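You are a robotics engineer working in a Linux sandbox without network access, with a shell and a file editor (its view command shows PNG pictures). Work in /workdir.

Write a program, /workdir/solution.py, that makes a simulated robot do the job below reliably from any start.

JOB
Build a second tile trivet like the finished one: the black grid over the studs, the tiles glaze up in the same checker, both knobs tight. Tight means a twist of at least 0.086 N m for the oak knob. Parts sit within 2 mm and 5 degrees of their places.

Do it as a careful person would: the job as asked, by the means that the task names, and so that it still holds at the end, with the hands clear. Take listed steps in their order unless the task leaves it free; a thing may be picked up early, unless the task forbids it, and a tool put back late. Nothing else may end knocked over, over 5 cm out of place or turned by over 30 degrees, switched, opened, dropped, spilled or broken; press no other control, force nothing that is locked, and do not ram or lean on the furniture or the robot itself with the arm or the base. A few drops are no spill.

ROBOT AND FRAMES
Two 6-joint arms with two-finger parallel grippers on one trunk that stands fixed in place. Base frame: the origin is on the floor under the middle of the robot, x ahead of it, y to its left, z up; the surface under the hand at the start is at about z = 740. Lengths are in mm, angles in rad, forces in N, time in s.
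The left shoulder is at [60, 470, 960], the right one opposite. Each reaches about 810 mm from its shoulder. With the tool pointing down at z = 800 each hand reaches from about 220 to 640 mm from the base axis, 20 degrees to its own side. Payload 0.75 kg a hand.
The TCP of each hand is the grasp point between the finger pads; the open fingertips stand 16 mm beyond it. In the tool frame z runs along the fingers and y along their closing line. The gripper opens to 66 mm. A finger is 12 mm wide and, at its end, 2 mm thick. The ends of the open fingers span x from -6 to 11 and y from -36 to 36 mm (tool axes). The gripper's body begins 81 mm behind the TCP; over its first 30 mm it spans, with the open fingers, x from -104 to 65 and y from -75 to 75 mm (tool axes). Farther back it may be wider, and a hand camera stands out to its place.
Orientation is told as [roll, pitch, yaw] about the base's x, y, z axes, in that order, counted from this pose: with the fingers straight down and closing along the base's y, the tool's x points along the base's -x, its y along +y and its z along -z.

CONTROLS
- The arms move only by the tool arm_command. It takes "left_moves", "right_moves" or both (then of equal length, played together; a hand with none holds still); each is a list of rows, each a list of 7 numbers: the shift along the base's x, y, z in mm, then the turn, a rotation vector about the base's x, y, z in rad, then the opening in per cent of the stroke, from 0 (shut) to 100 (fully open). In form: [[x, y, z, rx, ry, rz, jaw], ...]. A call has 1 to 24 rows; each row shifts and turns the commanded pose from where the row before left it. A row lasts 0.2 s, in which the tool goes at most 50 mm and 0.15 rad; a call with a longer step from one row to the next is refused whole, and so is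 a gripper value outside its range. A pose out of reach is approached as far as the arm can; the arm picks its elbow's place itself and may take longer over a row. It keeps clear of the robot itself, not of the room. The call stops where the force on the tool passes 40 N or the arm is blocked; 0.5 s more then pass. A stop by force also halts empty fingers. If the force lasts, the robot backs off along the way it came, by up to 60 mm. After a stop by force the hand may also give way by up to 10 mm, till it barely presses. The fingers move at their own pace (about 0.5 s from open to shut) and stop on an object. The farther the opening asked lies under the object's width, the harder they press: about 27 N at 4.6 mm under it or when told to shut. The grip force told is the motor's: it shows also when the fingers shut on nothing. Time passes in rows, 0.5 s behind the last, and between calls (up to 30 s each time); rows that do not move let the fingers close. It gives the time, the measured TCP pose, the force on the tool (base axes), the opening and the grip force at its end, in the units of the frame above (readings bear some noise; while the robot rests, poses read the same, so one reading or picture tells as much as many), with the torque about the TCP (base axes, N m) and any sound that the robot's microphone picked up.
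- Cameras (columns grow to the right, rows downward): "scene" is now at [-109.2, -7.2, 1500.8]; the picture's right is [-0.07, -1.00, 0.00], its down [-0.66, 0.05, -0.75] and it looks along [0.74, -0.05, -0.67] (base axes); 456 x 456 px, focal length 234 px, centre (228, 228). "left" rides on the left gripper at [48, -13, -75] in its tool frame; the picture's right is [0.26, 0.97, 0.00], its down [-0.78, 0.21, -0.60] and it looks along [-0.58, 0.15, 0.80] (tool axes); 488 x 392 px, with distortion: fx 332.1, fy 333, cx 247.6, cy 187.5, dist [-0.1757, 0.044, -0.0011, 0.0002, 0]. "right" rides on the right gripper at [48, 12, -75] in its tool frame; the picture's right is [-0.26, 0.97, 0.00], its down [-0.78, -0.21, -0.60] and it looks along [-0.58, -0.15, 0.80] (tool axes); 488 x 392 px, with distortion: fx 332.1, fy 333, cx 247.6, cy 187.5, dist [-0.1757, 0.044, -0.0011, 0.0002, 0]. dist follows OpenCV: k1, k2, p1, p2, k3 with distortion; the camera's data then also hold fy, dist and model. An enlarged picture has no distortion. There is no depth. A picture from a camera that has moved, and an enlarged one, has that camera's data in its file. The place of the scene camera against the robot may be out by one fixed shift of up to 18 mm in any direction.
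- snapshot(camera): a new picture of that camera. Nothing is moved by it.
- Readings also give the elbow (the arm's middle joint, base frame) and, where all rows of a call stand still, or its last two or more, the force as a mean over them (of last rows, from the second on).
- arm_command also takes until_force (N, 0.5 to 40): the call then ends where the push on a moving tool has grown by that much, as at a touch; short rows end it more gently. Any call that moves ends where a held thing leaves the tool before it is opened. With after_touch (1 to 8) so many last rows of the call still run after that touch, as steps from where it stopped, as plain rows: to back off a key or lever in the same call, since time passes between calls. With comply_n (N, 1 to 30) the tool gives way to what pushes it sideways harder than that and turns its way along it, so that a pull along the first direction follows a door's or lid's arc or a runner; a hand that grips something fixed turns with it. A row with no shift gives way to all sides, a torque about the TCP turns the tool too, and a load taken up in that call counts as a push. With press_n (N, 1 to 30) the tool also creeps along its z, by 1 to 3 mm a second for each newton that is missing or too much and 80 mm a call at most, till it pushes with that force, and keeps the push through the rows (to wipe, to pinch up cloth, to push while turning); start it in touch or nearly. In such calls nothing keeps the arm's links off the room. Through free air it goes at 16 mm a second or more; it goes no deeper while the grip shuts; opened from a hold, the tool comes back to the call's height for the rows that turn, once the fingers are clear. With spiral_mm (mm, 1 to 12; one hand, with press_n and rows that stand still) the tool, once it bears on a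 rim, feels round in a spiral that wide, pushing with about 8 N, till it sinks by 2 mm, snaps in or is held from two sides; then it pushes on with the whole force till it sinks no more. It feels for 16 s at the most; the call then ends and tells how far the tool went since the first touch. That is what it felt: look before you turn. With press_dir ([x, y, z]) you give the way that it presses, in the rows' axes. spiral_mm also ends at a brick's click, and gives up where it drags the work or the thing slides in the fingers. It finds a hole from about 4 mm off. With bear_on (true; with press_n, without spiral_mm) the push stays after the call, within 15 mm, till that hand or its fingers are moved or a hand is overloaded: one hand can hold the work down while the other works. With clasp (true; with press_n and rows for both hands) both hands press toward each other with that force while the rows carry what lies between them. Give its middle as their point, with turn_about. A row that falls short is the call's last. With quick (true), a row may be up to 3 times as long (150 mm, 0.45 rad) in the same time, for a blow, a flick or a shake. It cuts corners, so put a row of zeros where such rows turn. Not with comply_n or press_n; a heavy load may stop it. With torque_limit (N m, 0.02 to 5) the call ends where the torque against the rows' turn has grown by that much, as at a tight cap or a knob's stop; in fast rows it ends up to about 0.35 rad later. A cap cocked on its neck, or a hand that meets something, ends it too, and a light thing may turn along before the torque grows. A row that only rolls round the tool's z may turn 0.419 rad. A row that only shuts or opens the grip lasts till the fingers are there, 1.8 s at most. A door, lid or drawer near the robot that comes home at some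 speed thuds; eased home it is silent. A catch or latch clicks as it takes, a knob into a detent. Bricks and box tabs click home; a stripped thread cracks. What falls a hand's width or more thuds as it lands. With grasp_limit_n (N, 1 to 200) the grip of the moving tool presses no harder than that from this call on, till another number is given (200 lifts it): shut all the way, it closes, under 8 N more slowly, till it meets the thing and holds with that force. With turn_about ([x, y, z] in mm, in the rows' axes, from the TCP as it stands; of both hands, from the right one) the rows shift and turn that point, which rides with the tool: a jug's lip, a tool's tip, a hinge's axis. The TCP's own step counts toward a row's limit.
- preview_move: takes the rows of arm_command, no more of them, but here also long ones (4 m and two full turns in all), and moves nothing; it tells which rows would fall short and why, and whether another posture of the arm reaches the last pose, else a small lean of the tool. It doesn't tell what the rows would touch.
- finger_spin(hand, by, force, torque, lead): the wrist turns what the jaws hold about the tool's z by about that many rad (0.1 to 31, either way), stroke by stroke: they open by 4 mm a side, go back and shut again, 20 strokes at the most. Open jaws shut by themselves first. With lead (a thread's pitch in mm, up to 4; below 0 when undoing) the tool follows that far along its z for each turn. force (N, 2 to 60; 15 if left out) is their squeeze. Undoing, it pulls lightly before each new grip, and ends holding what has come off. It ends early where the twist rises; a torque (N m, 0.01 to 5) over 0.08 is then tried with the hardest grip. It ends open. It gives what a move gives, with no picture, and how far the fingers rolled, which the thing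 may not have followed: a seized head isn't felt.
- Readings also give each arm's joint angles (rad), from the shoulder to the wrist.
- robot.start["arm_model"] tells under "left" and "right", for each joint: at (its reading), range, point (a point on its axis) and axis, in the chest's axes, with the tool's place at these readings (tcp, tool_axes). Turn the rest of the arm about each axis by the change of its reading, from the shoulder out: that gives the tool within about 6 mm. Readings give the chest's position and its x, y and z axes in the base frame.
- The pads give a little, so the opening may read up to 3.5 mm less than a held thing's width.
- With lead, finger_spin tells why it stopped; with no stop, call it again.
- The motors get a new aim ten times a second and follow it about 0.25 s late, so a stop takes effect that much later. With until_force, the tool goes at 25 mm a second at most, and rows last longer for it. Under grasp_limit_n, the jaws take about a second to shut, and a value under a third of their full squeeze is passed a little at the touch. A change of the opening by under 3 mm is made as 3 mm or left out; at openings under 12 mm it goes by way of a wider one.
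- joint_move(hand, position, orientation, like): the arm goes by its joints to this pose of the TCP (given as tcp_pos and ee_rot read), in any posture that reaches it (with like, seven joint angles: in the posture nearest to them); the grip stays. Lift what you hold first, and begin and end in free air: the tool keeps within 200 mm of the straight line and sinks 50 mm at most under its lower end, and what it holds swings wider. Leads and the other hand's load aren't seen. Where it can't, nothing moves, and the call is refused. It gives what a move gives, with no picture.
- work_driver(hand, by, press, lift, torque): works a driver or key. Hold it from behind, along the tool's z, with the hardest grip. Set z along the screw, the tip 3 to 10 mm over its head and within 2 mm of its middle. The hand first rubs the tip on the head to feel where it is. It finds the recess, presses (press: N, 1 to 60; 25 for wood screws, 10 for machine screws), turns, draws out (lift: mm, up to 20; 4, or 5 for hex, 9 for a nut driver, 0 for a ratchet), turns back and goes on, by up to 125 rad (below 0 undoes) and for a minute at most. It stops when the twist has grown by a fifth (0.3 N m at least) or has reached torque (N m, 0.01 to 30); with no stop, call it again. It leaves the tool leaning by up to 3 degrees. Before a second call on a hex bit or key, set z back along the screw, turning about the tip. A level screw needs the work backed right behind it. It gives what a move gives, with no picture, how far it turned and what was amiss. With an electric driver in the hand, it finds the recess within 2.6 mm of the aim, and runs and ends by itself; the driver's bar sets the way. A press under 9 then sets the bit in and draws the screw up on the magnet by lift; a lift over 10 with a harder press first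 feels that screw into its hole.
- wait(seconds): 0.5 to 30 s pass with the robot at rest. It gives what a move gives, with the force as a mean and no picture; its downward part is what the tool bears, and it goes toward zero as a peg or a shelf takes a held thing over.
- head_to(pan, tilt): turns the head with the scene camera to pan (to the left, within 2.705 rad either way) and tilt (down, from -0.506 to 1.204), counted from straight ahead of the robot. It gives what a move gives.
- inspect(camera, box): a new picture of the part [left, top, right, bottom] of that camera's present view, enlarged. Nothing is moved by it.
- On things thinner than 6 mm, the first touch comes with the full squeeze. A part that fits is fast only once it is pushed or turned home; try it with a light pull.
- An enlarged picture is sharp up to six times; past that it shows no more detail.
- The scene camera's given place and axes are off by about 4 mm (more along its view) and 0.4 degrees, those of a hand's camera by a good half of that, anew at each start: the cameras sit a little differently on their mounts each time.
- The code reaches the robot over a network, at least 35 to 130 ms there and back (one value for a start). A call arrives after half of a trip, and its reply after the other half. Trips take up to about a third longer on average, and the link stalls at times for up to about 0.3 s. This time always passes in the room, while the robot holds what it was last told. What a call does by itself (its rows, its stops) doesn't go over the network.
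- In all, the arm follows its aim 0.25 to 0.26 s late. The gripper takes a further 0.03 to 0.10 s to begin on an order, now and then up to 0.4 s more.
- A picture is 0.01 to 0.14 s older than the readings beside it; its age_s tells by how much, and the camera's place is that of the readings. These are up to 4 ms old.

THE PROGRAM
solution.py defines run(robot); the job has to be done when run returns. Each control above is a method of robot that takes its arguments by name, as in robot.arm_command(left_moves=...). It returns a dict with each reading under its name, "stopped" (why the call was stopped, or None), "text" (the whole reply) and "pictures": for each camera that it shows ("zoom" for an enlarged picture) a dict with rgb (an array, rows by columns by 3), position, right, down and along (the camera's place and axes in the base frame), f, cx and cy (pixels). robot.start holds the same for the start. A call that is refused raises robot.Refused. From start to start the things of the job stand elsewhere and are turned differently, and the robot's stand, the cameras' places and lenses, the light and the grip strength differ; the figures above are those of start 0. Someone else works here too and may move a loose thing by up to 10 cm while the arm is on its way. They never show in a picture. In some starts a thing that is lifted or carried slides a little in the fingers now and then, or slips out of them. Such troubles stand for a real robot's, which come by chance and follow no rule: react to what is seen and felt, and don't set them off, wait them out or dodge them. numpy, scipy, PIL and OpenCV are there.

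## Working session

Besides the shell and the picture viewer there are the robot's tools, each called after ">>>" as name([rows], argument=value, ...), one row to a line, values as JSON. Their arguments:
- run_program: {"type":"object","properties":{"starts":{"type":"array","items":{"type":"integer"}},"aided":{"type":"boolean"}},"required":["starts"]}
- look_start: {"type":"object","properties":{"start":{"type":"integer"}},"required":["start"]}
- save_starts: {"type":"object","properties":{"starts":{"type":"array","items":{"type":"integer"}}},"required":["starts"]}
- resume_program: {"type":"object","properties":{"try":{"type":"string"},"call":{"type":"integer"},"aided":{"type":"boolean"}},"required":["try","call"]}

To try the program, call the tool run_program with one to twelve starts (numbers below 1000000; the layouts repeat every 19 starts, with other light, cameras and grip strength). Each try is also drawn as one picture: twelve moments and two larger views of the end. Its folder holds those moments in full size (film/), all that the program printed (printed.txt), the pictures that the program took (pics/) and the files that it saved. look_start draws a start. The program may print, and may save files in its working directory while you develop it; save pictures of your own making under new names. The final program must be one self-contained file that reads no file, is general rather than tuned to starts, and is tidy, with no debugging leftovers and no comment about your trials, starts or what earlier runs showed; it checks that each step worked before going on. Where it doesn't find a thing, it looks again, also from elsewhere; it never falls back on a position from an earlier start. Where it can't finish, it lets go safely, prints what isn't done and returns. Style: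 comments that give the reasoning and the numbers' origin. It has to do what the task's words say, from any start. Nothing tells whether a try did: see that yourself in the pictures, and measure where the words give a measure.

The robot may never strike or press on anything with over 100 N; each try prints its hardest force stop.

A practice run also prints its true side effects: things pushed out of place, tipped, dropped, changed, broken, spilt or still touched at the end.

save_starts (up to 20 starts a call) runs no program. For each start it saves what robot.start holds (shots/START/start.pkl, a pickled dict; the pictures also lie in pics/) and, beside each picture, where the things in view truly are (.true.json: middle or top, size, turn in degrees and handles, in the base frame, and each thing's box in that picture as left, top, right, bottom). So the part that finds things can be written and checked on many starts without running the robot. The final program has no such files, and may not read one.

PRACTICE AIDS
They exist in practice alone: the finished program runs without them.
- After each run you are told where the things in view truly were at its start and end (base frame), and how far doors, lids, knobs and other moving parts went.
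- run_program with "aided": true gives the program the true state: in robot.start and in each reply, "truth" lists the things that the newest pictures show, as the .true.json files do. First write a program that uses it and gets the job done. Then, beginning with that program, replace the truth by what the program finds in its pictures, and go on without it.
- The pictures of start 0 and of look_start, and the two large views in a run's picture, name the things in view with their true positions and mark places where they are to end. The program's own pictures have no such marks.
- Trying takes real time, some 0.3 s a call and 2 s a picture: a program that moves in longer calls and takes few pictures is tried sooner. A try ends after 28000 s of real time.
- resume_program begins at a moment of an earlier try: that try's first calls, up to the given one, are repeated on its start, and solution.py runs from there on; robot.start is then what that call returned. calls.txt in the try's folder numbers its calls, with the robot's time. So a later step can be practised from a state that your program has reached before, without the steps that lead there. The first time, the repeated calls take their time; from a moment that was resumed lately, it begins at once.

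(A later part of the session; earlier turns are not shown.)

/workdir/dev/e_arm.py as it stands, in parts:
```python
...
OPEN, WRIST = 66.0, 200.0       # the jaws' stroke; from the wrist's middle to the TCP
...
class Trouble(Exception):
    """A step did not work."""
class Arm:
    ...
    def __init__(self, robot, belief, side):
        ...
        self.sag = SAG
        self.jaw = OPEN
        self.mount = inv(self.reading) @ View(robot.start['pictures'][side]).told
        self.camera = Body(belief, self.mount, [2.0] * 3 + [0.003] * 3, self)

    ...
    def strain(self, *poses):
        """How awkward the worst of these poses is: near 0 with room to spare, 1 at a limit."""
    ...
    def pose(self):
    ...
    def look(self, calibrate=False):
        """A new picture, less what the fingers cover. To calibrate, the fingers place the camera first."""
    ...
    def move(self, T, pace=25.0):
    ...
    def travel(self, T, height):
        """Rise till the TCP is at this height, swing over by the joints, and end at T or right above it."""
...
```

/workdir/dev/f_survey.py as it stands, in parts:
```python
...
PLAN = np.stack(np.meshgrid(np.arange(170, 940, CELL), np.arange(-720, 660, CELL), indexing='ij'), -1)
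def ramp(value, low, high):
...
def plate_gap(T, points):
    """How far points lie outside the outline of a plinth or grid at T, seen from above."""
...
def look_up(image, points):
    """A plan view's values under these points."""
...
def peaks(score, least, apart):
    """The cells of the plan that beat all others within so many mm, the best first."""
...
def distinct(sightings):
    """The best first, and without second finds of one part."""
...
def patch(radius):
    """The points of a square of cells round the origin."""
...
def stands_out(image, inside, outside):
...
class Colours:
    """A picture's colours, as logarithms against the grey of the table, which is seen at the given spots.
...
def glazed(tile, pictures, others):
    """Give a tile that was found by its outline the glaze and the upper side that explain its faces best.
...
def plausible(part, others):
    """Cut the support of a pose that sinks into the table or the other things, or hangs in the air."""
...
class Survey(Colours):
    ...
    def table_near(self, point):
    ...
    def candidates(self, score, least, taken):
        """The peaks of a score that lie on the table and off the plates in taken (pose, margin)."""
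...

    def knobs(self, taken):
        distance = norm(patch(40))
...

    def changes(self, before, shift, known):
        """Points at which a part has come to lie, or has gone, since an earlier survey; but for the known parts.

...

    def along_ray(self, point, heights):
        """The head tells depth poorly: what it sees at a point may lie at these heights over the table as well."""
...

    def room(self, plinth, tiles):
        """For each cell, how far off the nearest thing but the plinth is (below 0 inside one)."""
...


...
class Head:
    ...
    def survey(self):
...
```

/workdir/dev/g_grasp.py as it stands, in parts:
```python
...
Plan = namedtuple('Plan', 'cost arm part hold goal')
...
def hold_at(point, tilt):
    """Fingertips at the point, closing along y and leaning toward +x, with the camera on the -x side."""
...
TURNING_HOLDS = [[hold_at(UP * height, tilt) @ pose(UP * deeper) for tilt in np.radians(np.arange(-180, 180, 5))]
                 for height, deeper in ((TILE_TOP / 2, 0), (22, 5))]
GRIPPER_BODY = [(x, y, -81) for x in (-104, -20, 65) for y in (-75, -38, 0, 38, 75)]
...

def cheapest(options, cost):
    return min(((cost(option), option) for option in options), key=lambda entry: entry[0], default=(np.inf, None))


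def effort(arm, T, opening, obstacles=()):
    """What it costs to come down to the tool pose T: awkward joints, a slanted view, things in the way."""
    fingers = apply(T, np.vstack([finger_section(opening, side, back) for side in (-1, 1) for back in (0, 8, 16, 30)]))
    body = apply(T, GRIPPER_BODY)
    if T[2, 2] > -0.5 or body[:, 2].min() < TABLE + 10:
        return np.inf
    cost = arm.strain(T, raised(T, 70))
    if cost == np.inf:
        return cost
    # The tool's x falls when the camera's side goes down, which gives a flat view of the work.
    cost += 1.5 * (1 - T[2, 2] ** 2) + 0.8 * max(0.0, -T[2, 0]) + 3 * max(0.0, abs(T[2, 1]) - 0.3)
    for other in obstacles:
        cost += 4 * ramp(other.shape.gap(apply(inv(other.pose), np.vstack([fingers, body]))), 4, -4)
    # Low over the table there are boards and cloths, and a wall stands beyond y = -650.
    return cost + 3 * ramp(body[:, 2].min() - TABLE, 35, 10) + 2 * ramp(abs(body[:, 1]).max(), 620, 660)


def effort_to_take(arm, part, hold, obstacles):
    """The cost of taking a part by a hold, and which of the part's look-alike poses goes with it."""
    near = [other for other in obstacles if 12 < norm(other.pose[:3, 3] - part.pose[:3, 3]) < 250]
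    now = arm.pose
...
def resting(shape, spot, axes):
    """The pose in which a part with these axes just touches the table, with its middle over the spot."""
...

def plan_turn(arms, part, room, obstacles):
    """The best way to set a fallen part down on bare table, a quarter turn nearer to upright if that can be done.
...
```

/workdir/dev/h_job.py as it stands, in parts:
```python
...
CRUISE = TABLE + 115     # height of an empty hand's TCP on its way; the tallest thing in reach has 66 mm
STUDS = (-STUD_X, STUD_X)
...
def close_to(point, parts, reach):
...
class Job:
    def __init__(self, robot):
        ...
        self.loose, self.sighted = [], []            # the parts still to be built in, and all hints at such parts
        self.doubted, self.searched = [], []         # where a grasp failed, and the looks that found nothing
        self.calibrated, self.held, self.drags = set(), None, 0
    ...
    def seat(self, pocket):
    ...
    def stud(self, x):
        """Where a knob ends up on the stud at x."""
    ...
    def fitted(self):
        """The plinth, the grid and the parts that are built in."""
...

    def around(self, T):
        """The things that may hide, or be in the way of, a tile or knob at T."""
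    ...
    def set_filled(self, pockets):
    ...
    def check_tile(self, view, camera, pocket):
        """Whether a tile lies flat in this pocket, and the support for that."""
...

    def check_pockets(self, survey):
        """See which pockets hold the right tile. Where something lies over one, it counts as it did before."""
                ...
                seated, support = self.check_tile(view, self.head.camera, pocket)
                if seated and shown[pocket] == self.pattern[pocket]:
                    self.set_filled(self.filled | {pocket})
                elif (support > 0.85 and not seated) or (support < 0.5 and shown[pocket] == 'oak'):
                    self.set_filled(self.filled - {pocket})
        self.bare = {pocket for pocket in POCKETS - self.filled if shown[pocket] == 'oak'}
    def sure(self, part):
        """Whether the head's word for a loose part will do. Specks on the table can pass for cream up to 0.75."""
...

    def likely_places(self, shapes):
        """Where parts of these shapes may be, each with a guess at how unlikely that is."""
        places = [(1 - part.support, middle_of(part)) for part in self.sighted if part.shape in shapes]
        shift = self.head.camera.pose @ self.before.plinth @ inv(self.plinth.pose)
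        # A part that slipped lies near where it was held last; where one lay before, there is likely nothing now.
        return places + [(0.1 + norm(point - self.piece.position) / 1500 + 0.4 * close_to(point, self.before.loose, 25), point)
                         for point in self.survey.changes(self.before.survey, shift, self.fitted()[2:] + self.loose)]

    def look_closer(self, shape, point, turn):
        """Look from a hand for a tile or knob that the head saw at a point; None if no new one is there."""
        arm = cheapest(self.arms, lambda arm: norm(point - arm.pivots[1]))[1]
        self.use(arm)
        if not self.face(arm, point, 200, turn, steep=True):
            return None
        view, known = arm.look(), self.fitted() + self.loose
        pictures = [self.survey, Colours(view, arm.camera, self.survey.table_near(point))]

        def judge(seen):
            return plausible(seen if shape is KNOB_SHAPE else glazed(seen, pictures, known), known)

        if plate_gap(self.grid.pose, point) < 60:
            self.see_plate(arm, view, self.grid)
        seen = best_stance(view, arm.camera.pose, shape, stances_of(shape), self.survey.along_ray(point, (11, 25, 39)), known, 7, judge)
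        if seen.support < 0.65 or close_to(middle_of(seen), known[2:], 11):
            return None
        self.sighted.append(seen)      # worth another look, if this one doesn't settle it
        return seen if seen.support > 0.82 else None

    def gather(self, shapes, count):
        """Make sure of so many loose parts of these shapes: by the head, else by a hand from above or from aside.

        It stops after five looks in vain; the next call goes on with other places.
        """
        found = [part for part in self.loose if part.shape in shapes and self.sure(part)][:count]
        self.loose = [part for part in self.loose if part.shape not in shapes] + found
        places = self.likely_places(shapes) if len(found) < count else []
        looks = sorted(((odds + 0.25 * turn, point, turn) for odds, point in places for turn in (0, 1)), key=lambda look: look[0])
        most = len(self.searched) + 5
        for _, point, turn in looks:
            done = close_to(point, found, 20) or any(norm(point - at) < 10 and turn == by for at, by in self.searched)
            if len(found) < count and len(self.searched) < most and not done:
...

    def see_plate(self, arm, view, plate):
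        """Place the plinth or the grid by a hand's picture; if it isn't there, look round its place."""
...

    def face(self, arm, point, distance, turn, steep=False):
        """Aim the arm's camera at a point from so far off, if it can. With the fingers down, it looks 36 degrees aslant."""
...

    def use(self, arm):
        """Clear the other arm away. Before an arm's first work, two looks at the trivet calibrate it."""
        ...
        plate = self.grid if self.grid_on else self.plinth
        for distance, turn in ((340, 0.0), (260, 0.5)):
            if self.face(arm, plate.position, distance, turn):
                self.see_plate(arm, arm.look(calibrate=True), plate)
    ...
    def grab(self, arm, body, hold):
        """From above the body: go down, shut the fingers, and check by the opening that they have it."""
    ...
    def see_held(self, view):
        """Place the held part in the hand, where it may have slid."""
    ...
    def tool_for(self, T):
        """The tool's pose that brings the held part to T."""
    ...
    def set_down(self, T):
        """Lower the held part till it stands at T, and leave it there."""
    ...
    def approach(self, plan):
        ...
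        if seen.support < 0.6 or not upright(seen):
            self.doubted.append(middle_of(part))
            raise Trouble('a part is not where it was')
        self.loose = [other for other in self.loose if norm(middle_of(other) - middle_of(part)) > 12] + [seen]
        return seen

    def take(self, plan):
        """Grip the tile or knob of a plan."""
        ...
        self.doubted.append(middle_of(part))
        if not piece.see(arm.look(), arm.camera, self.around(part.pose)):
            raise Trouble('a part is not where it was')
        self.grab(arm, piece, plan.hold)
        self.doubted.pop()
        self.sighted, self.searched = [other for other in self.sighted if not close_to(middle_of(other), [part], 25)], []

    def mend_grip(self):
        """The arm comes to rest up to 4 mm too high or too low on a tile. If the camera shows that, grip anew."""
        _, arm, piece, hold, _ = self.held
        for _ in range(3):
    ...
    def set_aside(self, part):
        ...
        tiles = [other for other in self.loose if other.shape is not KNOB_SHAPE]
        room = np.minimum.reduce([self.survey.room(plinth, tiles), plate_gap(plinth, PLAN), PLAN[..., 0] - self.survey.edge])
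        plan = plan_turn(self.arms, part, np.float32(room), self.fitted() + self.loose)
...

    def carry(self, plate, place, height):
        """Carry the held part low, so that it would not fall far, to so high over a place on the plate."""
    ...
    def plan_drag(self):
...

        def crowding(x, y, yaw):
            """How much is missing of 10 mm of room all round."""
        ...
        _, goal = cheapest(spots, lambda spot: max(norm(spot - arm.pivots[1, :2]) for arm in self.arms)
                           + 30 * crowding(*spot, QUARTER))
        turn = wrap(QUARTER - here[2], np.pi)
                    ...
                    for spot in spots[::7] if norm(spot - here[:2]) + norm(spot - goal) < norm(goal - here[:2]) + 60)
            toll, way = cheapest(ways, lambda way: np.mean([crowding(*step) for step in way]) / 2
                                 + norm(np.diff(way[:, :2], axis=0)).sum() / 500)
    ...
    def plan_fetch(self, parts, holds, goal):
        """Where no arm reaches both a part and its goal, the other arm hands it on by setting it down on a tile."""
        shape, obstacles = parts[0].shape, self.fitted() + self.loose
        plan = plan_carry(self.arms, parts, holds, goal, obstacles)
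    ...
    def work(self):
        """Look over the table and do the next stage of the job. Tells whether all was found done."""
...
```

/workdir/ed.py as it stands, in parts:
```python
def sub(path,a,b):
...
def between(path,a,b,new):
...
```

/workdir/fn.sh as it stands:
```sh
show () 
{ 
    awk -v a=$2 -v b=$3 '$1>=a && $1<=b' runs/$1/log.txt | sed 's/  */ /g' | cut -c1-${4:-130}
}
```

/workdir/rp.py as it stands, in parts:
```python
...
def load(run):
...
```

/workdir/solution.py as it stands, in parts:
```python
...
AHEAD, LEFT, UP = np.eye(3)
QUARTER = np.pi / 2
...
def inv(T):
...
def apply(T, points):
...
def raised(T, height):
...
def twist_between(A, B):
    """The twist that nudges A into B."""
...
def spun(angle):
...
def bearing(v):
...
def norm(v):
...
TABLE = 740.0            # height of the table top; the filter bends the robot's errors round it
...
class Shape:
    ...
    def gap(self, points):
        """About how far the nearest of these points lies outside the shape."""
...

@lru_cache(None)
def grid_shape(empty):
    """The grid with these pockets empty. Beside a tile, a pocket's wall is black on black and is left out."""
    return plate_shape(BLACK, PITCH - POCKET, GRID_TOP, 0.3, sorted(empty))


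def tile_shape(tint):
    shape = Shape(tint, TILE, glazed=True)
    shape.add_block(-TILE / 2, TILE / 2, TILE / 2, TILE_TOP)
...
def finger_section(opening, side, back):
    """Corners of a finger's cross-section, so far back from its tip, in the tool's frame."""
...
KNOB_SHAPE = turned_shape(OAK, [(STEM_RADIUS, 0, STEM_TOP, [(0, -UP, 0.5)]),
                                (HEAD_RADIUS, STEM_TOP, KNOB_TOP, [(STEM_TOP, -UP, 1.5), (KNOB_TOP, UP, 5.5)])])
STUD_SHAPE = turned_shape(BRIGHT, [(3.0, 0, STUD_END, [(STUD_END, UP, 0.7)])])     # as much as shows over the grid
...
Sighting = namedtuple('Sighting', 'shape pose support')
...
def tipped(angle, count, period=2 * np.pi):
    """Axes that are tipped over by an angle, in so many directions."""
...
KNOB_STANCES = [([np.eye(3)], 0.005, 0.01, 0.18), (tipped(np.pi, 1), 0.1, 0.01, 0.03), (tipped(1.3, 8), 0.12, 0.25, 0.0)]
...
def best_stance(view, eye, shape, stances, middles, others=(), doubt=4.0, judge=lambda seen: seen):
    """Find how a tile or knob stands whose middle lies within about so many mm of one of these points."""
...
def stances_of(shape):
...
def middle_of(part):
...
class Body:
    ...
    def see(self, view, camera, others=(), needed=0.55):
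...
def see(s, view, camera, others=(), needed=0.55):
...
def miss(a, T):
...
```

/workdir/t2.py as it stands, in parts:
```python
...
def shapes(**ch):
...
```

View /tmp/m.png

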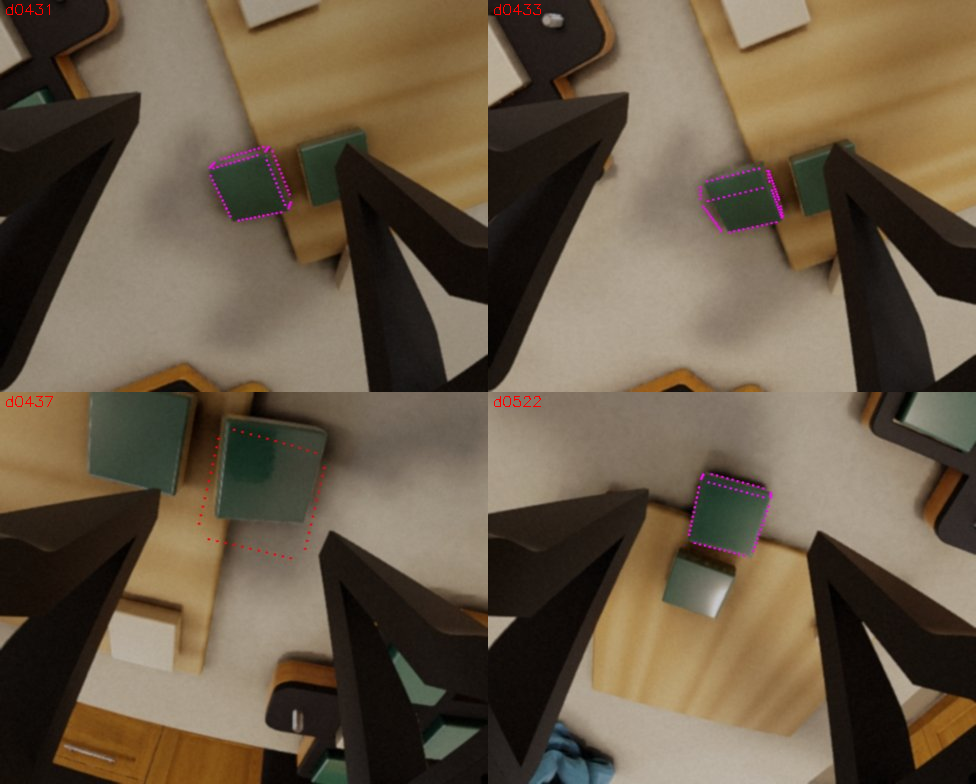

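```bash
cd /workdir; . ./fn.sh; show 038_start39 270 420 150 | grep -v "roll\|twist\|see grid\|travel\|settle\|grip:\|check head.* True" | head -90
```

```text
 272 468 push: miss[0.3 0.1 1.7] [-0. -0.2 -0.4] F[-5. 11. 6.]
 272 468 release at [355.1 44.1 773. ] yaw178.6 tilt0.6
 280 488 stance cream 0.94 off[1. 3. 5.] [355.8 47.3 776.6] yaw-2.2 tilt0.1 TRUE z780 t0
 282 490 see cream 1.00 d0.7/0.1 [356.1 47.3 776.2] yaw-92.1 tilt0.1
 282 490 grab right cream tilt-29 q[0.94 0.72 1.38 0.47 0.65 2.27]
 285 493 mend_grip 
 286 493 see cream 0.97 d0.5/0.3 held [ 9.5 -0.2 22.8] yaw180.0 tilt151.5
 289 499 INJECT cream [459.9 -16.7 805.2] yaw-91.0 tilt17.5
 292 502 TROUBLE injected drop
 293 503 release at [461.3 -17.2 824.3] yaw-91.0 tilt18.2
 295 506 take_stock 
 305 508 check head (-1, 0) False 0.97 xy4.9 z-1.0 t2.8 y0.3 TRUE z766 t0
 305 508 take_stock: edge 300.0 on True filled 7 loose c[578 232 747]0.93 g[597 309 744]0.89 c[296 20 746]0.68 k[ 341 -456 737]0.95 k[ 411 -438 740]0.
 305 508 gather 2
 305 508 gather: c[578 232 754]t0 g[597 309 751]t0
 305 508 set_tile (-1, 0)
 308 532 stance cream 0.92 off[-6. 5. 2.] [571.7 236.9 748.8] yaw-1.2 tilt0.0 TRUE z756 t0
 310 536 see cream 0.95 d1.2/0.4 [571.3 236.9 748.1] yaw88.4 tilt0.1
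 310 536 grab left cream tilt-10 q[0.39 0.89 1.09 0.14 1.09 1.85]
 315 542 mend_grip 
 316 542 see cream 1.00 d0.6/0.6 held [ 7.5 -0.1 20.4] yaw179.7 tilt170.0
 317 543 grab left cream tilt-9 q[0.39 0.92 1.1 0.15 1.04 1.83]
 323 548 see cream 1.00 d1.0/0.3 held [ 6.1 -0.1 22.3] yaw-180.0 tilt170.1
 328 562 see cream 0.98 d0.1/0.3 held [ 6. 0. 22.4] yaw179.9 tilt170.0
 328 562 set_down [[ -1. -0
 333 568 push: miss[-0.4 0.4 1.4] [ 0.3 -0. 0.2] F[-1. 1. 4.]
 333 568 release at [354.4 44.7 772.7] yaw178.9 tilt0.4
 341 588 stance cream 0.99 off[2. 2. 6.] [355.1 46.7 776.7] yaw-1.5 tilt0.0 TRUE z780 t0
 343 590 see cream 0.96 d1.0/0.2 [355.2 47. 776.3] yaw-91.4 tilt0.1
 343 590 grab right cream tilt-10 q[1.01 0.91 0.96 0.12 1.12 2.59]
 349 597 mend_grip 
 350 597 see cream 1.00 d0.5/0.5 held [ 6.3 -0.1 24. ] yaw180.0 tilt169.7
 353 602 see cream 0.99 d0.3/0.1 held [ 6.2 -0.1 24.3] yaw179.9 tilt169.7
 353 602 slide_in [[ -1. -0.
 356 605 see cream 0.94 d0.1/0.1 held [ 6.2 -0. 24.3] yaw179.8 tilt169.7
 362 617 see cream 0.89 d0.3/0.1 held [ 6.3 -0.1 24. ] yaw179.9 tilt169.6
 362 617 slide_in: True [ 0.47 -0.05 0.43]
 362 617 release at [407.7 -68.5 760.5] yaw-91.2 tilt0.4
 365 620 check hand (-1, 0) True 0.98 xy0.3 z0.6 t0.6 y-0.1 TRUE z766 t0
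 365 620 set_tile (-1, -1)
 370 638 stance green 0.91 off[-11. 4. 5.] [585.5 312.3 749. ] yaw-6.1 tilt0.0 TRUE z756 t0
 372 642 see green 0.97 d2.4/0.2 [584.8 312.4 747.8] yaw83.7 tilt0.1
 372 642 grab left green tilt-10 q[0.24 0.87 1.12 0.15 1.11 1.62]
 378 648 mend_grip 
 379 648 see green 0.89 d0.7/0.2 held [ 5.5 -0.2 24.6] yaw180.0 tilt170.5
 380 650 grab left green tilt-10 q[0.25 0.9 1.12 0.16 1.06 1.61]
 383 652 see green 0.92 d0.5/0.6 held [ 5.2 -0.3 23.5] yaw179.6 tilt170.5
 387 665 INJECT green [386.2 68.1 806. ] yaw-150.5 tilt4.5
 390 668 TROUBLE injected drop
 391 670 release at [386.7 67. 833.8] yaw-150.7 tilt4.9
 393 672 take_stock 
 403 674 check head (-1, -1) False 0.68 xy0.5 z0.2 t2.9 y0.3 TRUE z766 t0
 403 674 take_stock: edge 300.0 on True filled 8 loose k[ 411 -438 740]0.95 k[ 341 -456 737]0.95
 403 674 gather 1
 406 689 stance green 0.85 off[-7. -5. 5.] [388.9 87.2 763. ] yaw29.3 tilt0.1 TRUE z772 t0
 406 689 gather: g[389 87 770]t0
 406 689 set_aside Sighting(sha
 406 689 turn cost 0.2 left lean -0>-6 [388.9 87.2 763. ] yaw-60.7 tilt0.1 -> [439.3 490. 742. ] yaw0.0 tilt5.7 2s
 408 701 see green 0.96 d3.1/0.2 [387.1 88.6 764.6] yaw-60.9 tilt0.1
 408 701 grab left green tilt-0 q[ 0.88 0.71 1.34 -0.03 1.06 -0.18]
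 410 708 TROUBLE the fingers did not get hold of the part
 411 709 take_stock 
```

```bash
cd /workdir; . ./fn.sh; show 038_start39 411 900 150 | grep "check head\|take_stock:" | grep -v "True.*z766" | head -30; ls runs/038_start39/d04*; python mont.py /tmp/m.png 2 1.0 runs/038_start39/d0406.jpg runs/038_start39/d0408.jpg runs/038_start39/d0403.jpg
```

```text
 422 712 check head (0, -1) True 1.00 xy2.0 z1.0 t1.1 y1.6 TRUE z769 t10
 422 712 check head (0, 0) True 1.00 xy0.5 z0.4 t0.5 y-0.2 TRUE z762 t0
 422 712 take_stock: edge 300.0 on True filled 8 loose k[ 341 -456 737]0.95 k[ 411 -438 740]0.93
 442 745 check head (0, -1) True 1.00 xy1.9 z0.9 t1.0 y1.1 TRUE z769 t10
 442 745 check head (0, 0) True 0.95 xy0.3 z0.2 t0.2 y0.1 TRUE z762 t0
 442 745 take_stock: edge 300.0 on True filled 8 loose k[ 342 -456 737]0.95 k[ 411 -438 740]0.94
 462 777 check head (-1, -1) False 0.64 xy0.5 z0.3 t3.4 y0.4 TRUE z766 t0
 462 777 check head (0, -1) True 1.00 xy2.0 z0.9 t0.4 y1.0 TRUE z769 t10
 462 777 check head (0, 0) True 0.95 xy0.6 z0.6 t0.8 y-0.6 TRUE z762 t0
 462 777 take_stock: edge 300.0 on True filled 8 loose k[ 412 -438 740]0.95 k[ 343 -457 736]0.95
 482 814 check head (-1, -1) False 0.57 xy0.6 z0.2 t4.2 y0.6 TRUE z766 t0
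 482 814 check head (0, -1) True 1.00 xy2.0 z0.9 t1.2 y0.9 TRUE z769 t10
 482 814 check head (0, 0) True 1.00 xy0.3 z-0.1 t0.7 y-0.1 TRUE z762 t0
 482 814 take_stock: edge 300.0 on True filled 8 loose k[ 343 -457 736]0.95 k[ 412 -438 740]0.95
 503 853 check head (-1, -1) False 0.64 xy0.9 z0.3 t3.1 y0.6 TRUE z766 t0
 503 853 check head (0, -1) True 0.98 xy2.1 z0.9 t0.7 y0.9 TRUE z769 t10
 503 853 check head (0, 0) True 1.00 xy0.4 z0.5 t1.4 y-1.4 TRUE z762 t0
 503 853 take_stock: edge 300.0 on True filled 8 loose k[ 412 -438 740]0.95 k[ 343 -457 736]0.95
 523 890 check head (-1, -1) False 0.69 xy0.8 z0.3 t3.9 y0.4 TRUE z766 t0
 523 890 check head (0, -1) True 1.00 xy2.1 z0.9 t1.2 y0.8 TRUE z769 t10
 523 890 check head (0, 0) True 0.98 xy0.2 z0.1 t0.6 y-0.2 TRUE z762 t0
 523 890 take_stock: edge 300.0 on True filled 8 loose k[ 343 -457 736]0.95 k[ 412 -438 740]0.94
 548 952 check head (-1, -1) False 0.61 xy0.8 z0.5 t5.9 y0.8 TRUE z766 t0
 548 952 check head (0, -1) True 1.00 xy2.1 z0.9 t1.2 y0.8 TRUE z769 t10
 548 952 check head (0, 0) True 0.98 xy0.3 z0.1 t0.6 y-0.1 TRUE z762 t0
 548 952 take_stock: edge 300.0 on True filled 8 loose k[ 413 -438 740]0.95 k[ 343 -457 736]0.95
 580 1036 check head (-1, -1) False 0.63 xy0.6 z0.3 t4.2 y0.7 TRUE z766 t0
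 580 1036 check head (0, -1) True 1.00 xy2.1 z0.9 t1.2 y0.8 TRUE z769 t10
 580 1036 check head (0, 0) True 0.98 xy0.3 z0.1 t0.6 y-0.2 TRUE z762 t0
 580 1036 take_stock: edge 300.0 on True filled 8 loose k[ 412 -438 740]0.95 k[ 342 -456 737]0.95
runs/038_start39/d0402.jpg
runs/038_start39/d0403.jpg
runs/038_start39/d0406.jpg
runs/038_start39/d0408.jpg
runs/038_start39/d0421.jpg
runs/038_start39/d0422.jpg
runs/038_start39/d0425.jpg
runs/038_start39/d0428.jpg
runs/038_start39/d0441.jpg
runs/038_start39/d0442.jpg
runs/038_start39/d0445.jpg
runs/038_start39/d0448.jpg
runs/038_start39/d0461.jpg
runs/038_start39/d0462.jpg
runs/038_start39/d0465.jpg
runs/038_start39/d0468.jpg
runs/038_start39/d0481.jpg
runs/038_start39/d0482.jpg
runs/038_start39/d0485.jpg
runs/038_start39/d0488.jpg
```

View /tmp/m.png

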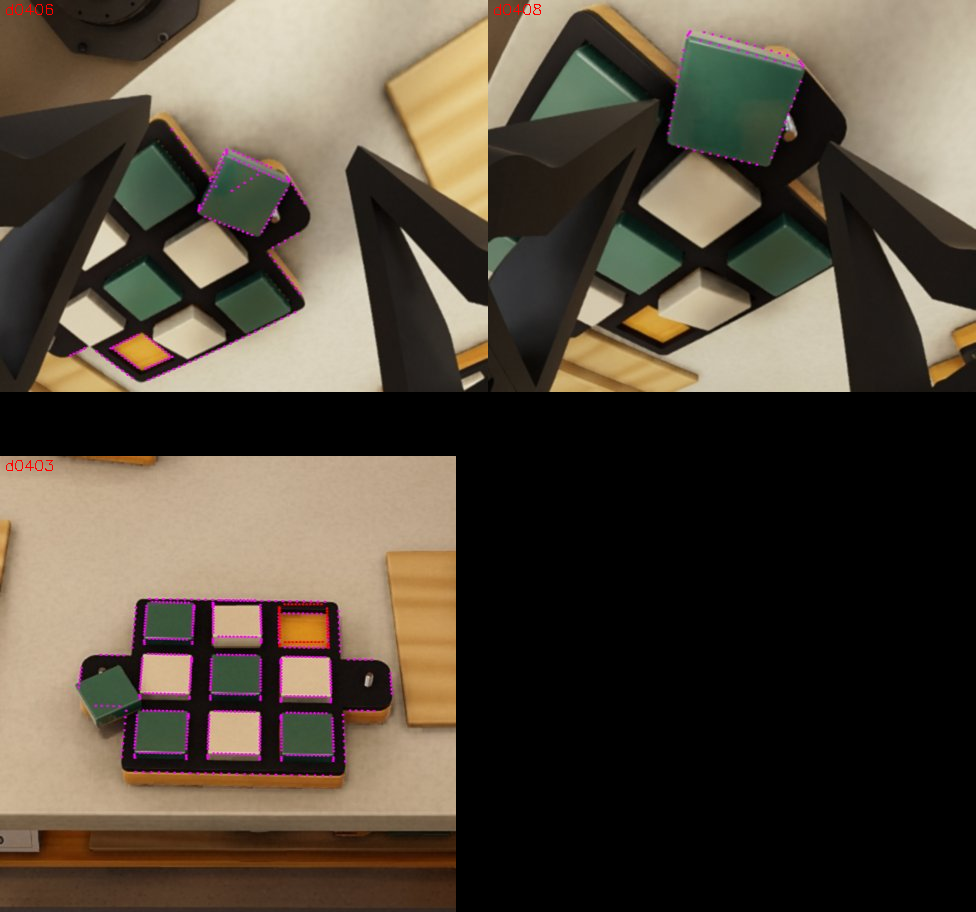

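```bash
cd /workdir; . ./fn.sh; grep "(0, -1)" runs/038_start39/log.txt | head -8 | cut -c1-140; n=$(grep "set_tile (0, -1)" runs/038_start39/log.txt | tail -1 | awk '{print $1}'); show 038_start39 $n $((n+62)) 150 | grep -v "travel\|check head"
```

```text
 156   245   check head (0, -1) False 1.00 xy6.0 z-0.4 t2.1 y0.1 TRUE z762 t0
 251   430 set_tile (0, -1)
 305   508   check head (0, -1) True 1.00 xy2.0 z0.9 t2.8 y3.1 TRUE z769 t10
 403   674   check head (0, -1) True 1.00 xy2.0 z1.0 t1.8 y1.8 TRUE z769 t10
 422   712   check head (0, -1) True 1.00 xy2.0 z1.0 t1.1 y1.6 TRUE z769 t10
 442   745   check head (0, -1) True 1.00 xy1.9 z0.9 t1.0 y1.1 TRUE z769 t10
 462   777   check head (0, -1) True 1.00 xy2.0 z0.9 t0.4 y1.0 TRUE z769 t10
 482   814   check head (0, -1) True 1.00 xy2.0 z0.9 t1.2 y0.9 TRUE z769 t10
 251 430 see grid 0.88 d1.2/0.1 [410. -13.1 760. ] yaw89.0 tilt0.4
 251 430 check hand (-1, 1) True 0.99 xy0.2 z-0.5 t2.7 y-0.4 TRUE z766 t0
 251 430 set_tile (0, -1)
 253 438 stance cream 0.99 off[-3. 1. 2.] [458.7 184.7 744.6] yaw-90.9 tilt14.0 TRUE z752 t16
 255 442 see cream 0.98 d1.2/3.9 [459.2 184.1 744.9] yaw88.4 tilt15.6
 255 442 grab left cream tilt6 q[ 0.66 0.73 1.36 -0.06 1.09 2.22]
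 258 446 settle: True miss[ 0.8 -0.5 1.1] [-0.2 -0.2 -0.2] F[-2. 1. 4.]
 259 447 grip: 0 -> 38.9
 259 447 mend_grip 
 260 447 see cream 0.97 d0.8/0.8 held [ 5.8 0.1 24.7] yaw179.5 tilt170.6
 261 448 grip: 54 -> 53.7
 261 448 grab left cream tilt5 q[ 0.68 0.76 1.4 -0.13 0.99 2.26]
 262 450 settle: True miss[0.1 1.3 0.5] [-0. 0.2 0.6] F[-9. 7. 3.]
 263 451 grip: 0 -> 38.9
 264 451 see cream 0.98 d1.0/0.4 held [ 7.5 0.1 22.3] yaw-179.8 tilt170.2
 269 464 see cream 0.99 d0.2/0.3 held [ 7.4 0.1 22.4] yaw-179.9 tilt170.3
 269 464 see grid 1.00 d0.8/0.1 [409.9 -13. 760. ] yaw89.0 tilt0.4
 269 464 set_down [[ -1. -0
 271 466 settle: True miss[ 1.7 -0.2 2.1] [-0.2 -0.2 -0.2] F[-5. 8. 2.]
 272 468 push: miss[0.3 0.1 1.7] [-0. -0.2 -0.4] F[-5. 11. 6.]
 272 468 release at [355.1 44.1 773. ] yaw178.6 tilt0.6
 273 469 grip: 54 -> 53.7
 280 488 stance cream 0.94 off[1. 3. 5.] [355.8 47.3 776.6] yaw-2.2 tilt0.1 TRUE z780 t0
 282 490 see cream 1.00 d0.7/0.1 [356.1 47.3 776.2] yaw-92.1 tilt0.1
 282 490 grab right cream tilt-29 q[0.94 0.72 1.38 0.47 0.65 2.27]
 284 492 settle: True miss[-0.2 0.9 1.2] [0. 0.2 0. ] F[2. 1. 3.]
 285 493 grip: 0 -> 38.9
 285 493 mend_grip 
 286 493 see cream 0.97 d0.5/0.3 held [ 9.5 -0.2 22.8] yaw180.0 tilt151.5
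 289 499 INJECT cream [459.9 -16.7 805.2] yaw-91.0 tilt17.5
 290 500 grip: 55 -> 54.8
 292 502 grip: 0 -> 0.0
 292 502 TROUBLE injected drop
 293 503 release at [461.3 -17.2 824.3] yaw-91.0 tilt18.2
 294 504 grip: 48 -> 47.8
 295 506 take_stock 
 304 508 see grid 0.93 d0.1/0.4 [409.8 -13.1 760.1] yaw88.6 tilt0.4
 305 508 see grid 0.94 d0.1/0.0 [409.8 -13.1 760.1] yaw88.6 tilt0.4
 305 508 take_stock: edge 300.0 on True filled 7 loose c[578 232 747]0.93 g[597 309 744]0.89 c[296 20 746]0.68 k[ 341 -456 737]0.95 k[ 411 -438 740]0.
 305 508 gather 2
 305 508 gather: c[578 232 754]t0 g[597 309 751]t0
 305 508 set_tile (-1, 0)
 308 532 stance cream 0.92 off[-6. 5. 2.] [571.7 236.9 748.8] yaw-1.2 tilt0.0 TRUE z756 t0
 310 536 see cream 0.95 d1.2/0.4 [571.3 236.9 748.1] yaw88.4 tilt0.1
 310 536 grab left cream tilt-10 q[0.39 0.89 1.09 0.14 1.09 1.85]
```

```bash
cd /workdir; cp -r dev dev_bak_1310; cat ed.py; cat lib.py | head -40; cat rp.py | head -30; ls runs/038_start42/pics | wc -l; ls runs/038_start42/pics | sed -n '300,330p' | tr '\n' ' '; sed -n '476,487p' runs/038_start42/calls.txt | cut -c1-150
```

```text
def sub(path,a,b):
    path='/workdir/dev/'+path; s=open(path).read(); assert s.count(a)==1,(path,a[:60],s.count(a)); open(path,'w').write(s.replace(a,b))
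def between(path,a,b,new):
    path='/workdir/dev/'+path; s=open(path).read(); assert s.count(a)==1,(path,a,s.count(a)); i=s.index(a); j=s.index(b,i) if b else len(s); open(path,'w').write(s[:i]+new+s[j:])
import glob,pickle,sys,time
for f in sorted(glob.glob('/workdir/dev/[a-h]_*.py')): exec(compile(open(f).read(),f,'exec'))
np.set_printoptions(suppress=True,linewidth=200,precision=2)
def canvas(view,sc=1): return cv2.resize(view.colour.clip(0,255).astype(np.uint8),None,fx=sc,fy=sc,interpolation=cv2.INTER_CUBIC)[...,::-1].copy()
def draw(im,view,shape,T,others=(),sc=1,col=(255,0,255)):
    o=Outline(view,shape,T,others)
    if not len(o.pixels): return
    fr=sample(view.free,o.pixels[:,None],cv2.INTER_NEAREST)[:,0]
    for u,f in zip((o.pixels+.5)*sc-.5,fr):
        if f: cv2.circle(im,(int(u[0]*16),int(u[1]*16)),12,col,-1,cv2.LINE_AA,4)
def tile_images(ims,cols):
    H=max(i.shape[0] for i in ims);W=max(i.shape[1] for i in ims)
    ims=[cv2.copyMakeBorder(i,0,H-i.shape[0],0,W-i.shape[1],0) for i in ims]
    while len(ims)%cols: ims.append(ims[0]*0)
    return np.vstack([np.hstack(ims[i:i+cols]) for i in range(0,len(ims),cols)])
SETS=sorted(glob.glob('/workdir/runs/008_start*'),key=lambda s:int(s.split('start')[1]))
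from lib import *
import json,os,re
SH={'plinth':PLINTH_SHAPE,'grid':GRID_SHAPE,'knob':KNOB_SHAPE,'stud':STUD_SHAPE,**TILE_SHAPES}
def load(run):
    D=pickle.load(open(run+'/dump.pkl','rb'))
    calls=[int(l.split()[0]) for l in open(run+'/calls.txt') if 'snapshot' in l]
    pics=sorted((p for p in glob.glob(run+'/pics/*.png') if 'zoom' not in p and not os.path.basename(p).startswith('000')),key=lambda p:int(os.path.basename(p).split('_')[0]))
    M=dict(zip(calls,pics))
    for d in D: d['file']=M.get(d['n'],'pic' in d); d['run']=run
    return D
def view_of(d):
    if 'pic' in d: j=dict(d['pic'],rgb=cv2.imdecode(d['pic']['png'],1))
    else: j=json.load(open(d['file'][:-4]+'.json')); j['rgb']=cv2.imread(d['file'])[...,::-1]
    v=View(j); v.free=np.unpackbits(d['free'])[:v.free.size].reshape(v.free.shape); return v
def others_of(d): return [(SH[n],inv(d['eye'])@T) for n,T in d['others']]
694
425_left.png 435_left.json 435_left.png 438_left.json 438_left.png 442_left.json 442_left.png 445_left.json 445_left.png 448_left.json 448_left.png 454_left.json 454_left.png 457_left.json 457_left.png 461_left.json 461_left.png 464_left.json 464_left.png 467_left.json 467_left.png 470_left.json 470_left.png 474_left.json 474_left.png 478_left.json 478_left.png 481_left.json 481_left.png 490_left.json 490_left.png 476 778.3 s arm_command
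477 780.4 s joint_move
478 780.5 s inspect
479 780.5 s inspect
480 780.6 s inspect
481 780.6 s inspect
482 780.7 s inspect
483 780.8 s inspect
484 780.8 s inspect
485 780.9 s inspect
486 785.1 s inspect
487 791.2 s arm_command
```

```bash
cd /workdir; python - <<'E'
import json,glob
f=sorted(glob.glob('shots/0/pics/*scene*.true.json'))[0]
d=json.load(open(f)); d=d if isinstance(d,list) else d.get('things',d)
print([t['name'] for t in d])
import numpy as np
for s in range(19):
    fs=glob.glob(f'shots/{s}/pics/*scene*.true.json')
    if not fs: continue
    d=json.load(open(fs[0])); d=d if isinstance(d,list) else d.get('things',d)
    print(s,[ (t['name'][:10],t['centre'][:2]) for t in d if 'knob' in t['name'] and t['centre'][2]<770 or 'cloth' in t['name'] or 'towel' in t['name'] or 'rag' in t['name']])
E
```

```text
['bare oak plinth', 'black tile grid', 'green tile', 'cream tile', 'green tile', 'cream tile', 'green tile', 'cream tile', 'green tile', 'cream tile', 'green tile', 'oak knob', 'oak knob', 'tile board', 'grid board', 'finished tile trivet']
0 [('oak knob', [367.0, -406.0]), ('oak knob', [465.0, -475.0])]
1 [('oak knob', [405.0, -433.0]), ('oak knob', [340.0, -455.0])]
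2 [('oak knob', [314.0, -509.0]), ('oak knob', [477.0, -572.0])]
3 [('oak knob', [352.0, -564.0]), ('oak knob', [452.0, -570.0])]
4 [('oak knob', [361.0, -461.0]), ('oak knob', [316.0, -521.0])]
5 [('oak knob', [296.0, -363.0]), ('oak knob', [495.0, -450.0])]
6 [('oak knob', [295.0, -434.0]), ('oak knob', [400.0, -465.0])]
7 [('oak knob', [329.0, -372.0]), ('oak knob', [459.0, -403.0])]
8 [('oak knob', [296.0, -416.0]), ('oak knob', [466.0, -414.0])]
9 [('oak knob', [316.0, -359.0]), ('oak knob', [444.0, -422.0])]
10 [('oak knob', [350.0, -330.0]), ('oak knob', [333.0, -422.0])]
11 [('oak knob', [324.0, -351.0]), ('oak knob', [473.0, -412.0])]
12 [('oak knob', [363.0, -352.0]), ('oak knob', [407.0, -424.0])]
13 [('oak knob', [342.0, -372.0]), ('oak knob', [359.0, -420.0])]
14 [('oak knob', [298.0, -409.0]), ('oak knob', [441.0, -461.0])]
15 [('oak knob', [369.0, -524.0]), ('oak knob', [526.0, -439.0])]
16 [('oak knob', [373.0, -391.0]), ('oak knob', [497.0, -403.0])]
17 [('oak knob', [391.0, -572.0]), ('oak knob', [454.0, -554.0])]
18 [('oak knob', [278.0, -497.0]), ('oak knob', [442.0, -433.0])]
```

```bash
cd /workdir; python - <<'E'
from ed import *
sub('e_arm.py',"""        self.jaw = OPEN
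        self.mount""","""        self.jaw, self.misses = OPEN, []        # the opening asked for, and the tool's poses at grasps that failed
        self.mount""")
between('g_grasp.py','def effort(arm','def effort_to_take','''def effort(arm, T, opening, obstacles=()):
    """What it costs to come down to the tool pose T: awkward joints, a slanted view, things in the way."""
    body, wrist = apply(T, GRIPPER_BODY), apply(T, -WRIST * UP)
    # A wall stands beyond y = -650, and the wrist is 100 mm thick; it must not lean out toward that wall.
    if T[2, 2] > -0.5 or body[:, 2].min() < TABLE + 10 or abs(wrist[1]) > max(560, abs(T[1, 3]) + 20):
        return np.inf
    cost = arm.strain(T, raised(T, 70))
    if cost == np.inf:
        return cost
    # The tool's x falls when the camera's side goes down, which gives a flat view of the work.
    cost += 1.5 * (1 - T[2, 2] ** 2) + 0.8 * max(0.0, -T[2, 0]) + 3 * max(0.0, abs(T[2, 1]) - 0.3)
    for other in obstacles:
        cost += 4 * ramp(other.shape.gap(apply(inv(other.pose) @ T, gripper_points(opening))), 4, -4)
    # A grasp that has failed is tried in another way: 20 mm or 0.4 rad from it.
    cost += sum(2 for miss in arm.misses if norm(T[:3, 3] - miss[:3, 3]) < 20 and norm(twist_between(T, miss)[3:]) < 0.4)
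    # Low over the table there are boards and cloths.
    return cost + 3 * ramp(body[:, 2].min() - TABLE, 35, 10) + 2 * ramp(abs(body[:, 1]).max(), 620, 660)


''')
sub('g_grasp.py','''def cheapest(options''','''@lru_cache(None)
def gripper_points(opening):
    """Points on the gripper's body, and on the fingers from this opening till they have all but shut on the part."""
    return np.vstack([finger_section(width, side, back) for width in (opening, opening - 10) for side in (-1, 1)
                      for back in (0, 8, 16, 30)] + [GRIPPER_BODY])


def cheapest(options''')
between('g_grasp.py','def plan_turn(',None,'''def resting_places(arm, shape, room):
    """Poses on bare table for a fallen part, each with a toll for the turning that is still left there.

    Any part tips the last 0.1 rad by itself, and a tile falls flat from 0.7 rad.
    """
    score = 300 + np.minimum(room, 70) - 0.3 * abs(norm(PLAN - arm.pivots[1, :2]) - 380) - 0.1 * abs(PLAN[..., 1])
    tolls = [(0, 0.1), (6, QUARTER + 0.1), (12, np.pi)] + ([] if shape is KNOB_SHAPE else [(1, 0.7)])
    return [(toll, resting(shape, PLAN[cell], axes)) for cell in peaks(score * (room > 40), 0, 80)[:3]
            for toll, tilt in tolls for side in (-1, 1) for axes in tipped(side * tilt, 8)]


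def crowding(T, room):
    """The cost of a gripper's body low over what isn't bare table, which is taken to be up to 35 mm high."""
    body = apply(T, GRIPPER_BODY)
    return 3 * (ramp(body[:, 2] - TABLE, 50, 20) * ramp(look_up(room, body), 25, 0)).max()


def effort_to_leave(arm, hold, places, room):
    """The cost of the best of these places for a part in this hold, and that place."""
    return cheapest(places, lambda place: place[0] + effort(arm, place[1] @ hold, OPEN) + crowding(place[1] @ hold, room))


def plan_turn(arms, part, room, obstacles):
    """The best way to set a fallen part down on bare table, a quarter turn nearer to upright if that can be done.

    The hand takes it leaning one way and leaves it leaning the other.
    """
    best = Plan(30.0, *[None] * 4)
    for arm in arms:
        places = resting_places(arm, part.shape, room)
        for hold in TURNING_HOLDS[part.shape is KNOB_SHAPE]:
            take, start = effort_to_take(arm, part, hold, obstacles)
            if take < best.cost:
                take += crowding(start @ hold, room)
                put, place = effort_to_leave(arm, hold, [place for place in places if take + place[0] < best.cost], room)
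                if take + put < best.cost:
                    best = Plan(take + put, arm, part._replace(pose=start), hold, place[1])
    return best if best.arm else None


''')
between('f_survey.py','    def knobs(self, taken):','    def changes(','''    def oak(self, height, least, taken):
        """Points so high over the table at which a patch of oak shows that has a knob's size."""
        distance = norm(patch(40))
        score = stands_out(self.plan(ramp(self.orange, 0.5, 0.75), height), distance < 15, abs(distance - 33) < 6)
        return [np.r_[spot, TABLE + height] for spot in self.candidates(score, least, taken)]

    def knobs(self, taken):
        found = [best_stance(self.view, self.camera.pose, KNOB_SHAPE, KNOB_STANCES, [point])
                 for point in self.oak(21, 0.55, taken)]
        return distinct(seen for seen in found if seen.support > 0.6)

''')
sub('f_survey.py','''    def room(self, plinth, tiles):''','''    def lines_up(self, point, parts):
        """Whether what the head sees at a point is one of these parts."""
        return any(norm(self.along_ray(point, [middle[2] - TABLE])[0] - middle) < 20 for middle in map(middle_of, parts))

    def room(self, plinth, tiles):''')
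H='h_job.py'
sub(H,"# where a grasp failed, and the looks that found nothing","# where a grasp failed; where a hand has searched, and from where")
sub(H,'''    def around(self, T):''','''    def obstacles(self):
        return self.fitted() + self.loose + [Sighting(STUD_SHAPE, self.stud(x), 1) for x in STUDS]

    def around(self, T):''')
sub(H,'''                if seated and shown[pocket] == self.pattern[pocket]:
                    self.set_filled(self.filled | {pocket})
''','''                if seated and shown[pocket] == self.pattern[pocket]:
                    if pocket not in self.filled and self.confirm_tile(pocket):
                        self.set_filled(self.filled | {pocket})
''')
sub(H,'''    def check_pockets(self, survey):''','''    def confirm_tile(self, pocket):
        """Seen from one side only, a tile that fell with an edge on its pocket's wall can pass for seated."""
        looks = (self.look_at(self.seat(pocket)[:3, 3], 160) for _ in range(2))
        return all(view and self.check_tile(view, arm.camera, pocket)[0] for arm, view in looks)

    def check_pockets(self, survey):''')
between(H,'    def likely_places(','    def see_plate(','''    def likely_places(self, shapes):
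        """Where parts of these shapes may be, each with a guess at how unlikely that is."""
        places = [(1 - part.support, middle_of(part)) for part in self.sighted if part.shape in shapes]
        if KNOB_SHAPE in shapes:     # by now the tiles cover the plinth, so oak on the trivet may be a knob too
            places += [(0.1, point) for point in self.survey.oak(35, 0.45, [(self.model, 45)])]
        shift = self.head.camera.pose @ self.before.plinth @ inv(self.plinth.pose)
        # A part that slipped lies near where it was held last; where one lay before, there is likely nothing now.
        return places + [(0.15 + norm(point - self.piece.position) / 1500 + 0.4 * close_to(point, self.before.loose, 25), point)
                         for point in self.survey.changes(self.before.survey, shift, self.fitted()[2:] + self.loose)]

    def looks_at(self, point):
        """From where a hand has looked at this point since the last part was taken."""
        return [eye for at, eye in self.searched if norm(at - point) < 20]

    def look_at(self, point, distance):
        """The nearer arm and its picture of a point, taken steeply and from a new side; no picture if out of reach."""
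        arm, eyes = cheapest(self.arms, lambda arm: norm(point - arm.pivots[1]))[1], self.looks_at(point)
        self.use(arm)
        faces = self.face(arm, point, distance, np.arange(-1.5, 1.6, 0.5), lambda T: sum(
            3 * ramp(norm((T @ arm.mount)[:3, 3] - eye), 0.6 * distance, 0) for eye in eyes) - 2 * T[2, 0])
        self.searched.append((point, arm.camera.position))
        view = arm.look() if faces else None
        if view and plate_gap(self.grid.pose, point) < 60:
            self.see_plate(arm, view, self.grid)
        return arm, view

    def look_closer(self, shape, point):
        """Look from a hand for a tile or knob that the head saw at a point; None if no new one is there."""
        arm, view = self.look_at(point, 200)
        if view is None:
            return None
        known, pictures = self.fitted() + self.loose, [self.survey, Colours(view, arm.camera, self.survey.table_near(point))]

        def judge(seen):
            return plausible(seen if shape is KNOB_SHAPE else glazed(seen, pictures, known), known)

        # A part's middle lies up to 30 mm over the table, or up to 50 mm on the trivet.
        middles = [middle for middle in self.survey.along_ray(point, (11, 25, 38, 48))
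                   if middle[2] < TABLE + 30 or plate_gap(self.plinth.pose, middle) < 20]
        seen = best_stance(view, arm.camera.pose, shape, stances_of(shape), middles, known, 7, judge)
        if seen.support < 0.65 or close_to(middle_of(seen), known[2:], 11):
            return None
        self.sighted.append(seen)      # worth another look, if this one doesn't settle it
        return seen if seen.support > 0.82 else None

    def gather(self, shapes, count):
        """Make sure of so many loose parts of these shapes: by the head, else by a hand.

        It stops after five looks in vain; the next call goes on with other places, or from other sides.
        """
        found = [part for part in self.loose if part.shape in shapes and self.sure(part)][:count]
        self.loose = [part for part in self.loose if part.shape not in shapes] + found
        places = self.likely_places(shapes) if len(found) < count else []
        knobs, in_vain = [part for part in self.fitted() if part.shape is KNOB_SHAPE], 0
        while len(found) < count and in_vain < 5:
            _, place = cheapest((place for place in places if not self.survey.lines_up(place[1], found + knobs)),
                                lambda place: place[0] + 0.2 * len(self.looks_at(place[1])))
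            seen = self.look_closer(shapes[0], place[1]) if place else None
            if seen is None:
                in_vain += 1
            else:
                found.append(seen)
                self.loose.append(seen)
        return found

''')
between(H,'    def face(self','    def use(self','''    def face(self, arm, point, distance, yaws, toll=lambda T: 0.0):
        """Aim the arm's camera at a point from so far off, if it can. With the fingers down, it looks 36 degrees aslant."""
        def vantage(yaw, tilt):
            T = spun(bearing(point - arm.pivots[1]) + yaw) @ hold_at((0, 0, 0), tilt)
            return pose(T[:3, 3] + point - apply(T @ arm.mount, UP * distance), T[:3, :3])

        options = [vantage(yaw, tilt) for yaw in yaws for tilt in (-0.4, -0.2, 0.0, 0.2, 0.4)]
        cost, T = cheapest([raised(T, max(0.0, CRUISE - T[2, 3])) for T in options], lambda T: effort(arm, T, OPEN) + toll(T))
        if cost < np.inf:
            arm.jaw = OPEN
            arm.travel(T, CRUISE)
        return cost < np.inf

''')
sub(H,'''        for distance, turn in ((340, 0.0), (260, 0.5)):
            if self.face(arm, plate.position, distance, turn):''','''        for distance, yaws in ((340, [0.0]), (260, [0.5, -0.5])):
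            if self.face(arm, plate.position, distance, yaws):''')
sub(H,'''        self.doubted.append(middle_of(part))
        if not piece.see(arm.look(), arm.camera, self.around(part.pose)):
            raise Trouble('a part is not where it was')
        self.grab(arm, piece, plan.hold)
        self.doubted.pop()
''','''        try:
            if not piece.see(arm.look(), arm.camera, self.around(part.pose)):
                raise Trouble('a part is not where it was')
            self.grab(arm, piece, plan.hold)
        except Trouble:
            self.doubted.append(middle_of(part))
            arm.misses.append(part.pose @ plan.hold)
            raise
''')
between(H,'''        room = np.minimum.reduce([self.survey.room(plinth, tiles)''','    def carry(','''        room = np.float32(np.min([self.survey.room(plinth, tiles), plate_gap(plinth, PLAN), PLAN[..., 0] - self.survey.edge], 0))
        plan = plan_turn(self.arms, part, room, self.obstacles())
        if plan is None:
            raise Trouble('a part lies where no hand gets at it')
        self.take(plan)
        arm = plan.arm
        arm.move(raised(arm.pose, max(25, TABLE + 80 - middle_of(part)[2])), 10)
        # In the hand the part is seen better than where it lay, so its place is chosen anew.
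        self.see_held(arm.look())
        cost, (_, goal) = effort_to_leave(arm, inv(self.piece.local), resting_places(arm, part.shape, room), room)
        if cost == np.inf:
            raise Trouble('a part can not be set down as it is held')
        T = self.tool_for(raised(goal, 55))
        arm.travel(T, T[2, 3])
        self.see_held(arm.look())
        self.set_down(goal)

''')
sub(H,"shape, obstacles = parts[0].shape, self.fitted() + self.loose","shape, obstacles = parts[0].shape, self.obstacles()")
sub(H,"        def crowding(x, y, yaw):","        def squeeze(x, y, yaw):")
sub(H,"+ 30 * crowding(*spot, QUARTER))","+ 30 * squeeze(*spot, QUARTER))")
sub(H,"np.mean([crowding(*step)","np.mean([squeeze(*step)")
E
./build.sh dev/x_inject.py; python -m pyflakes solution.py 2>/dev/null | head
```

```text
2248 solution.py
```

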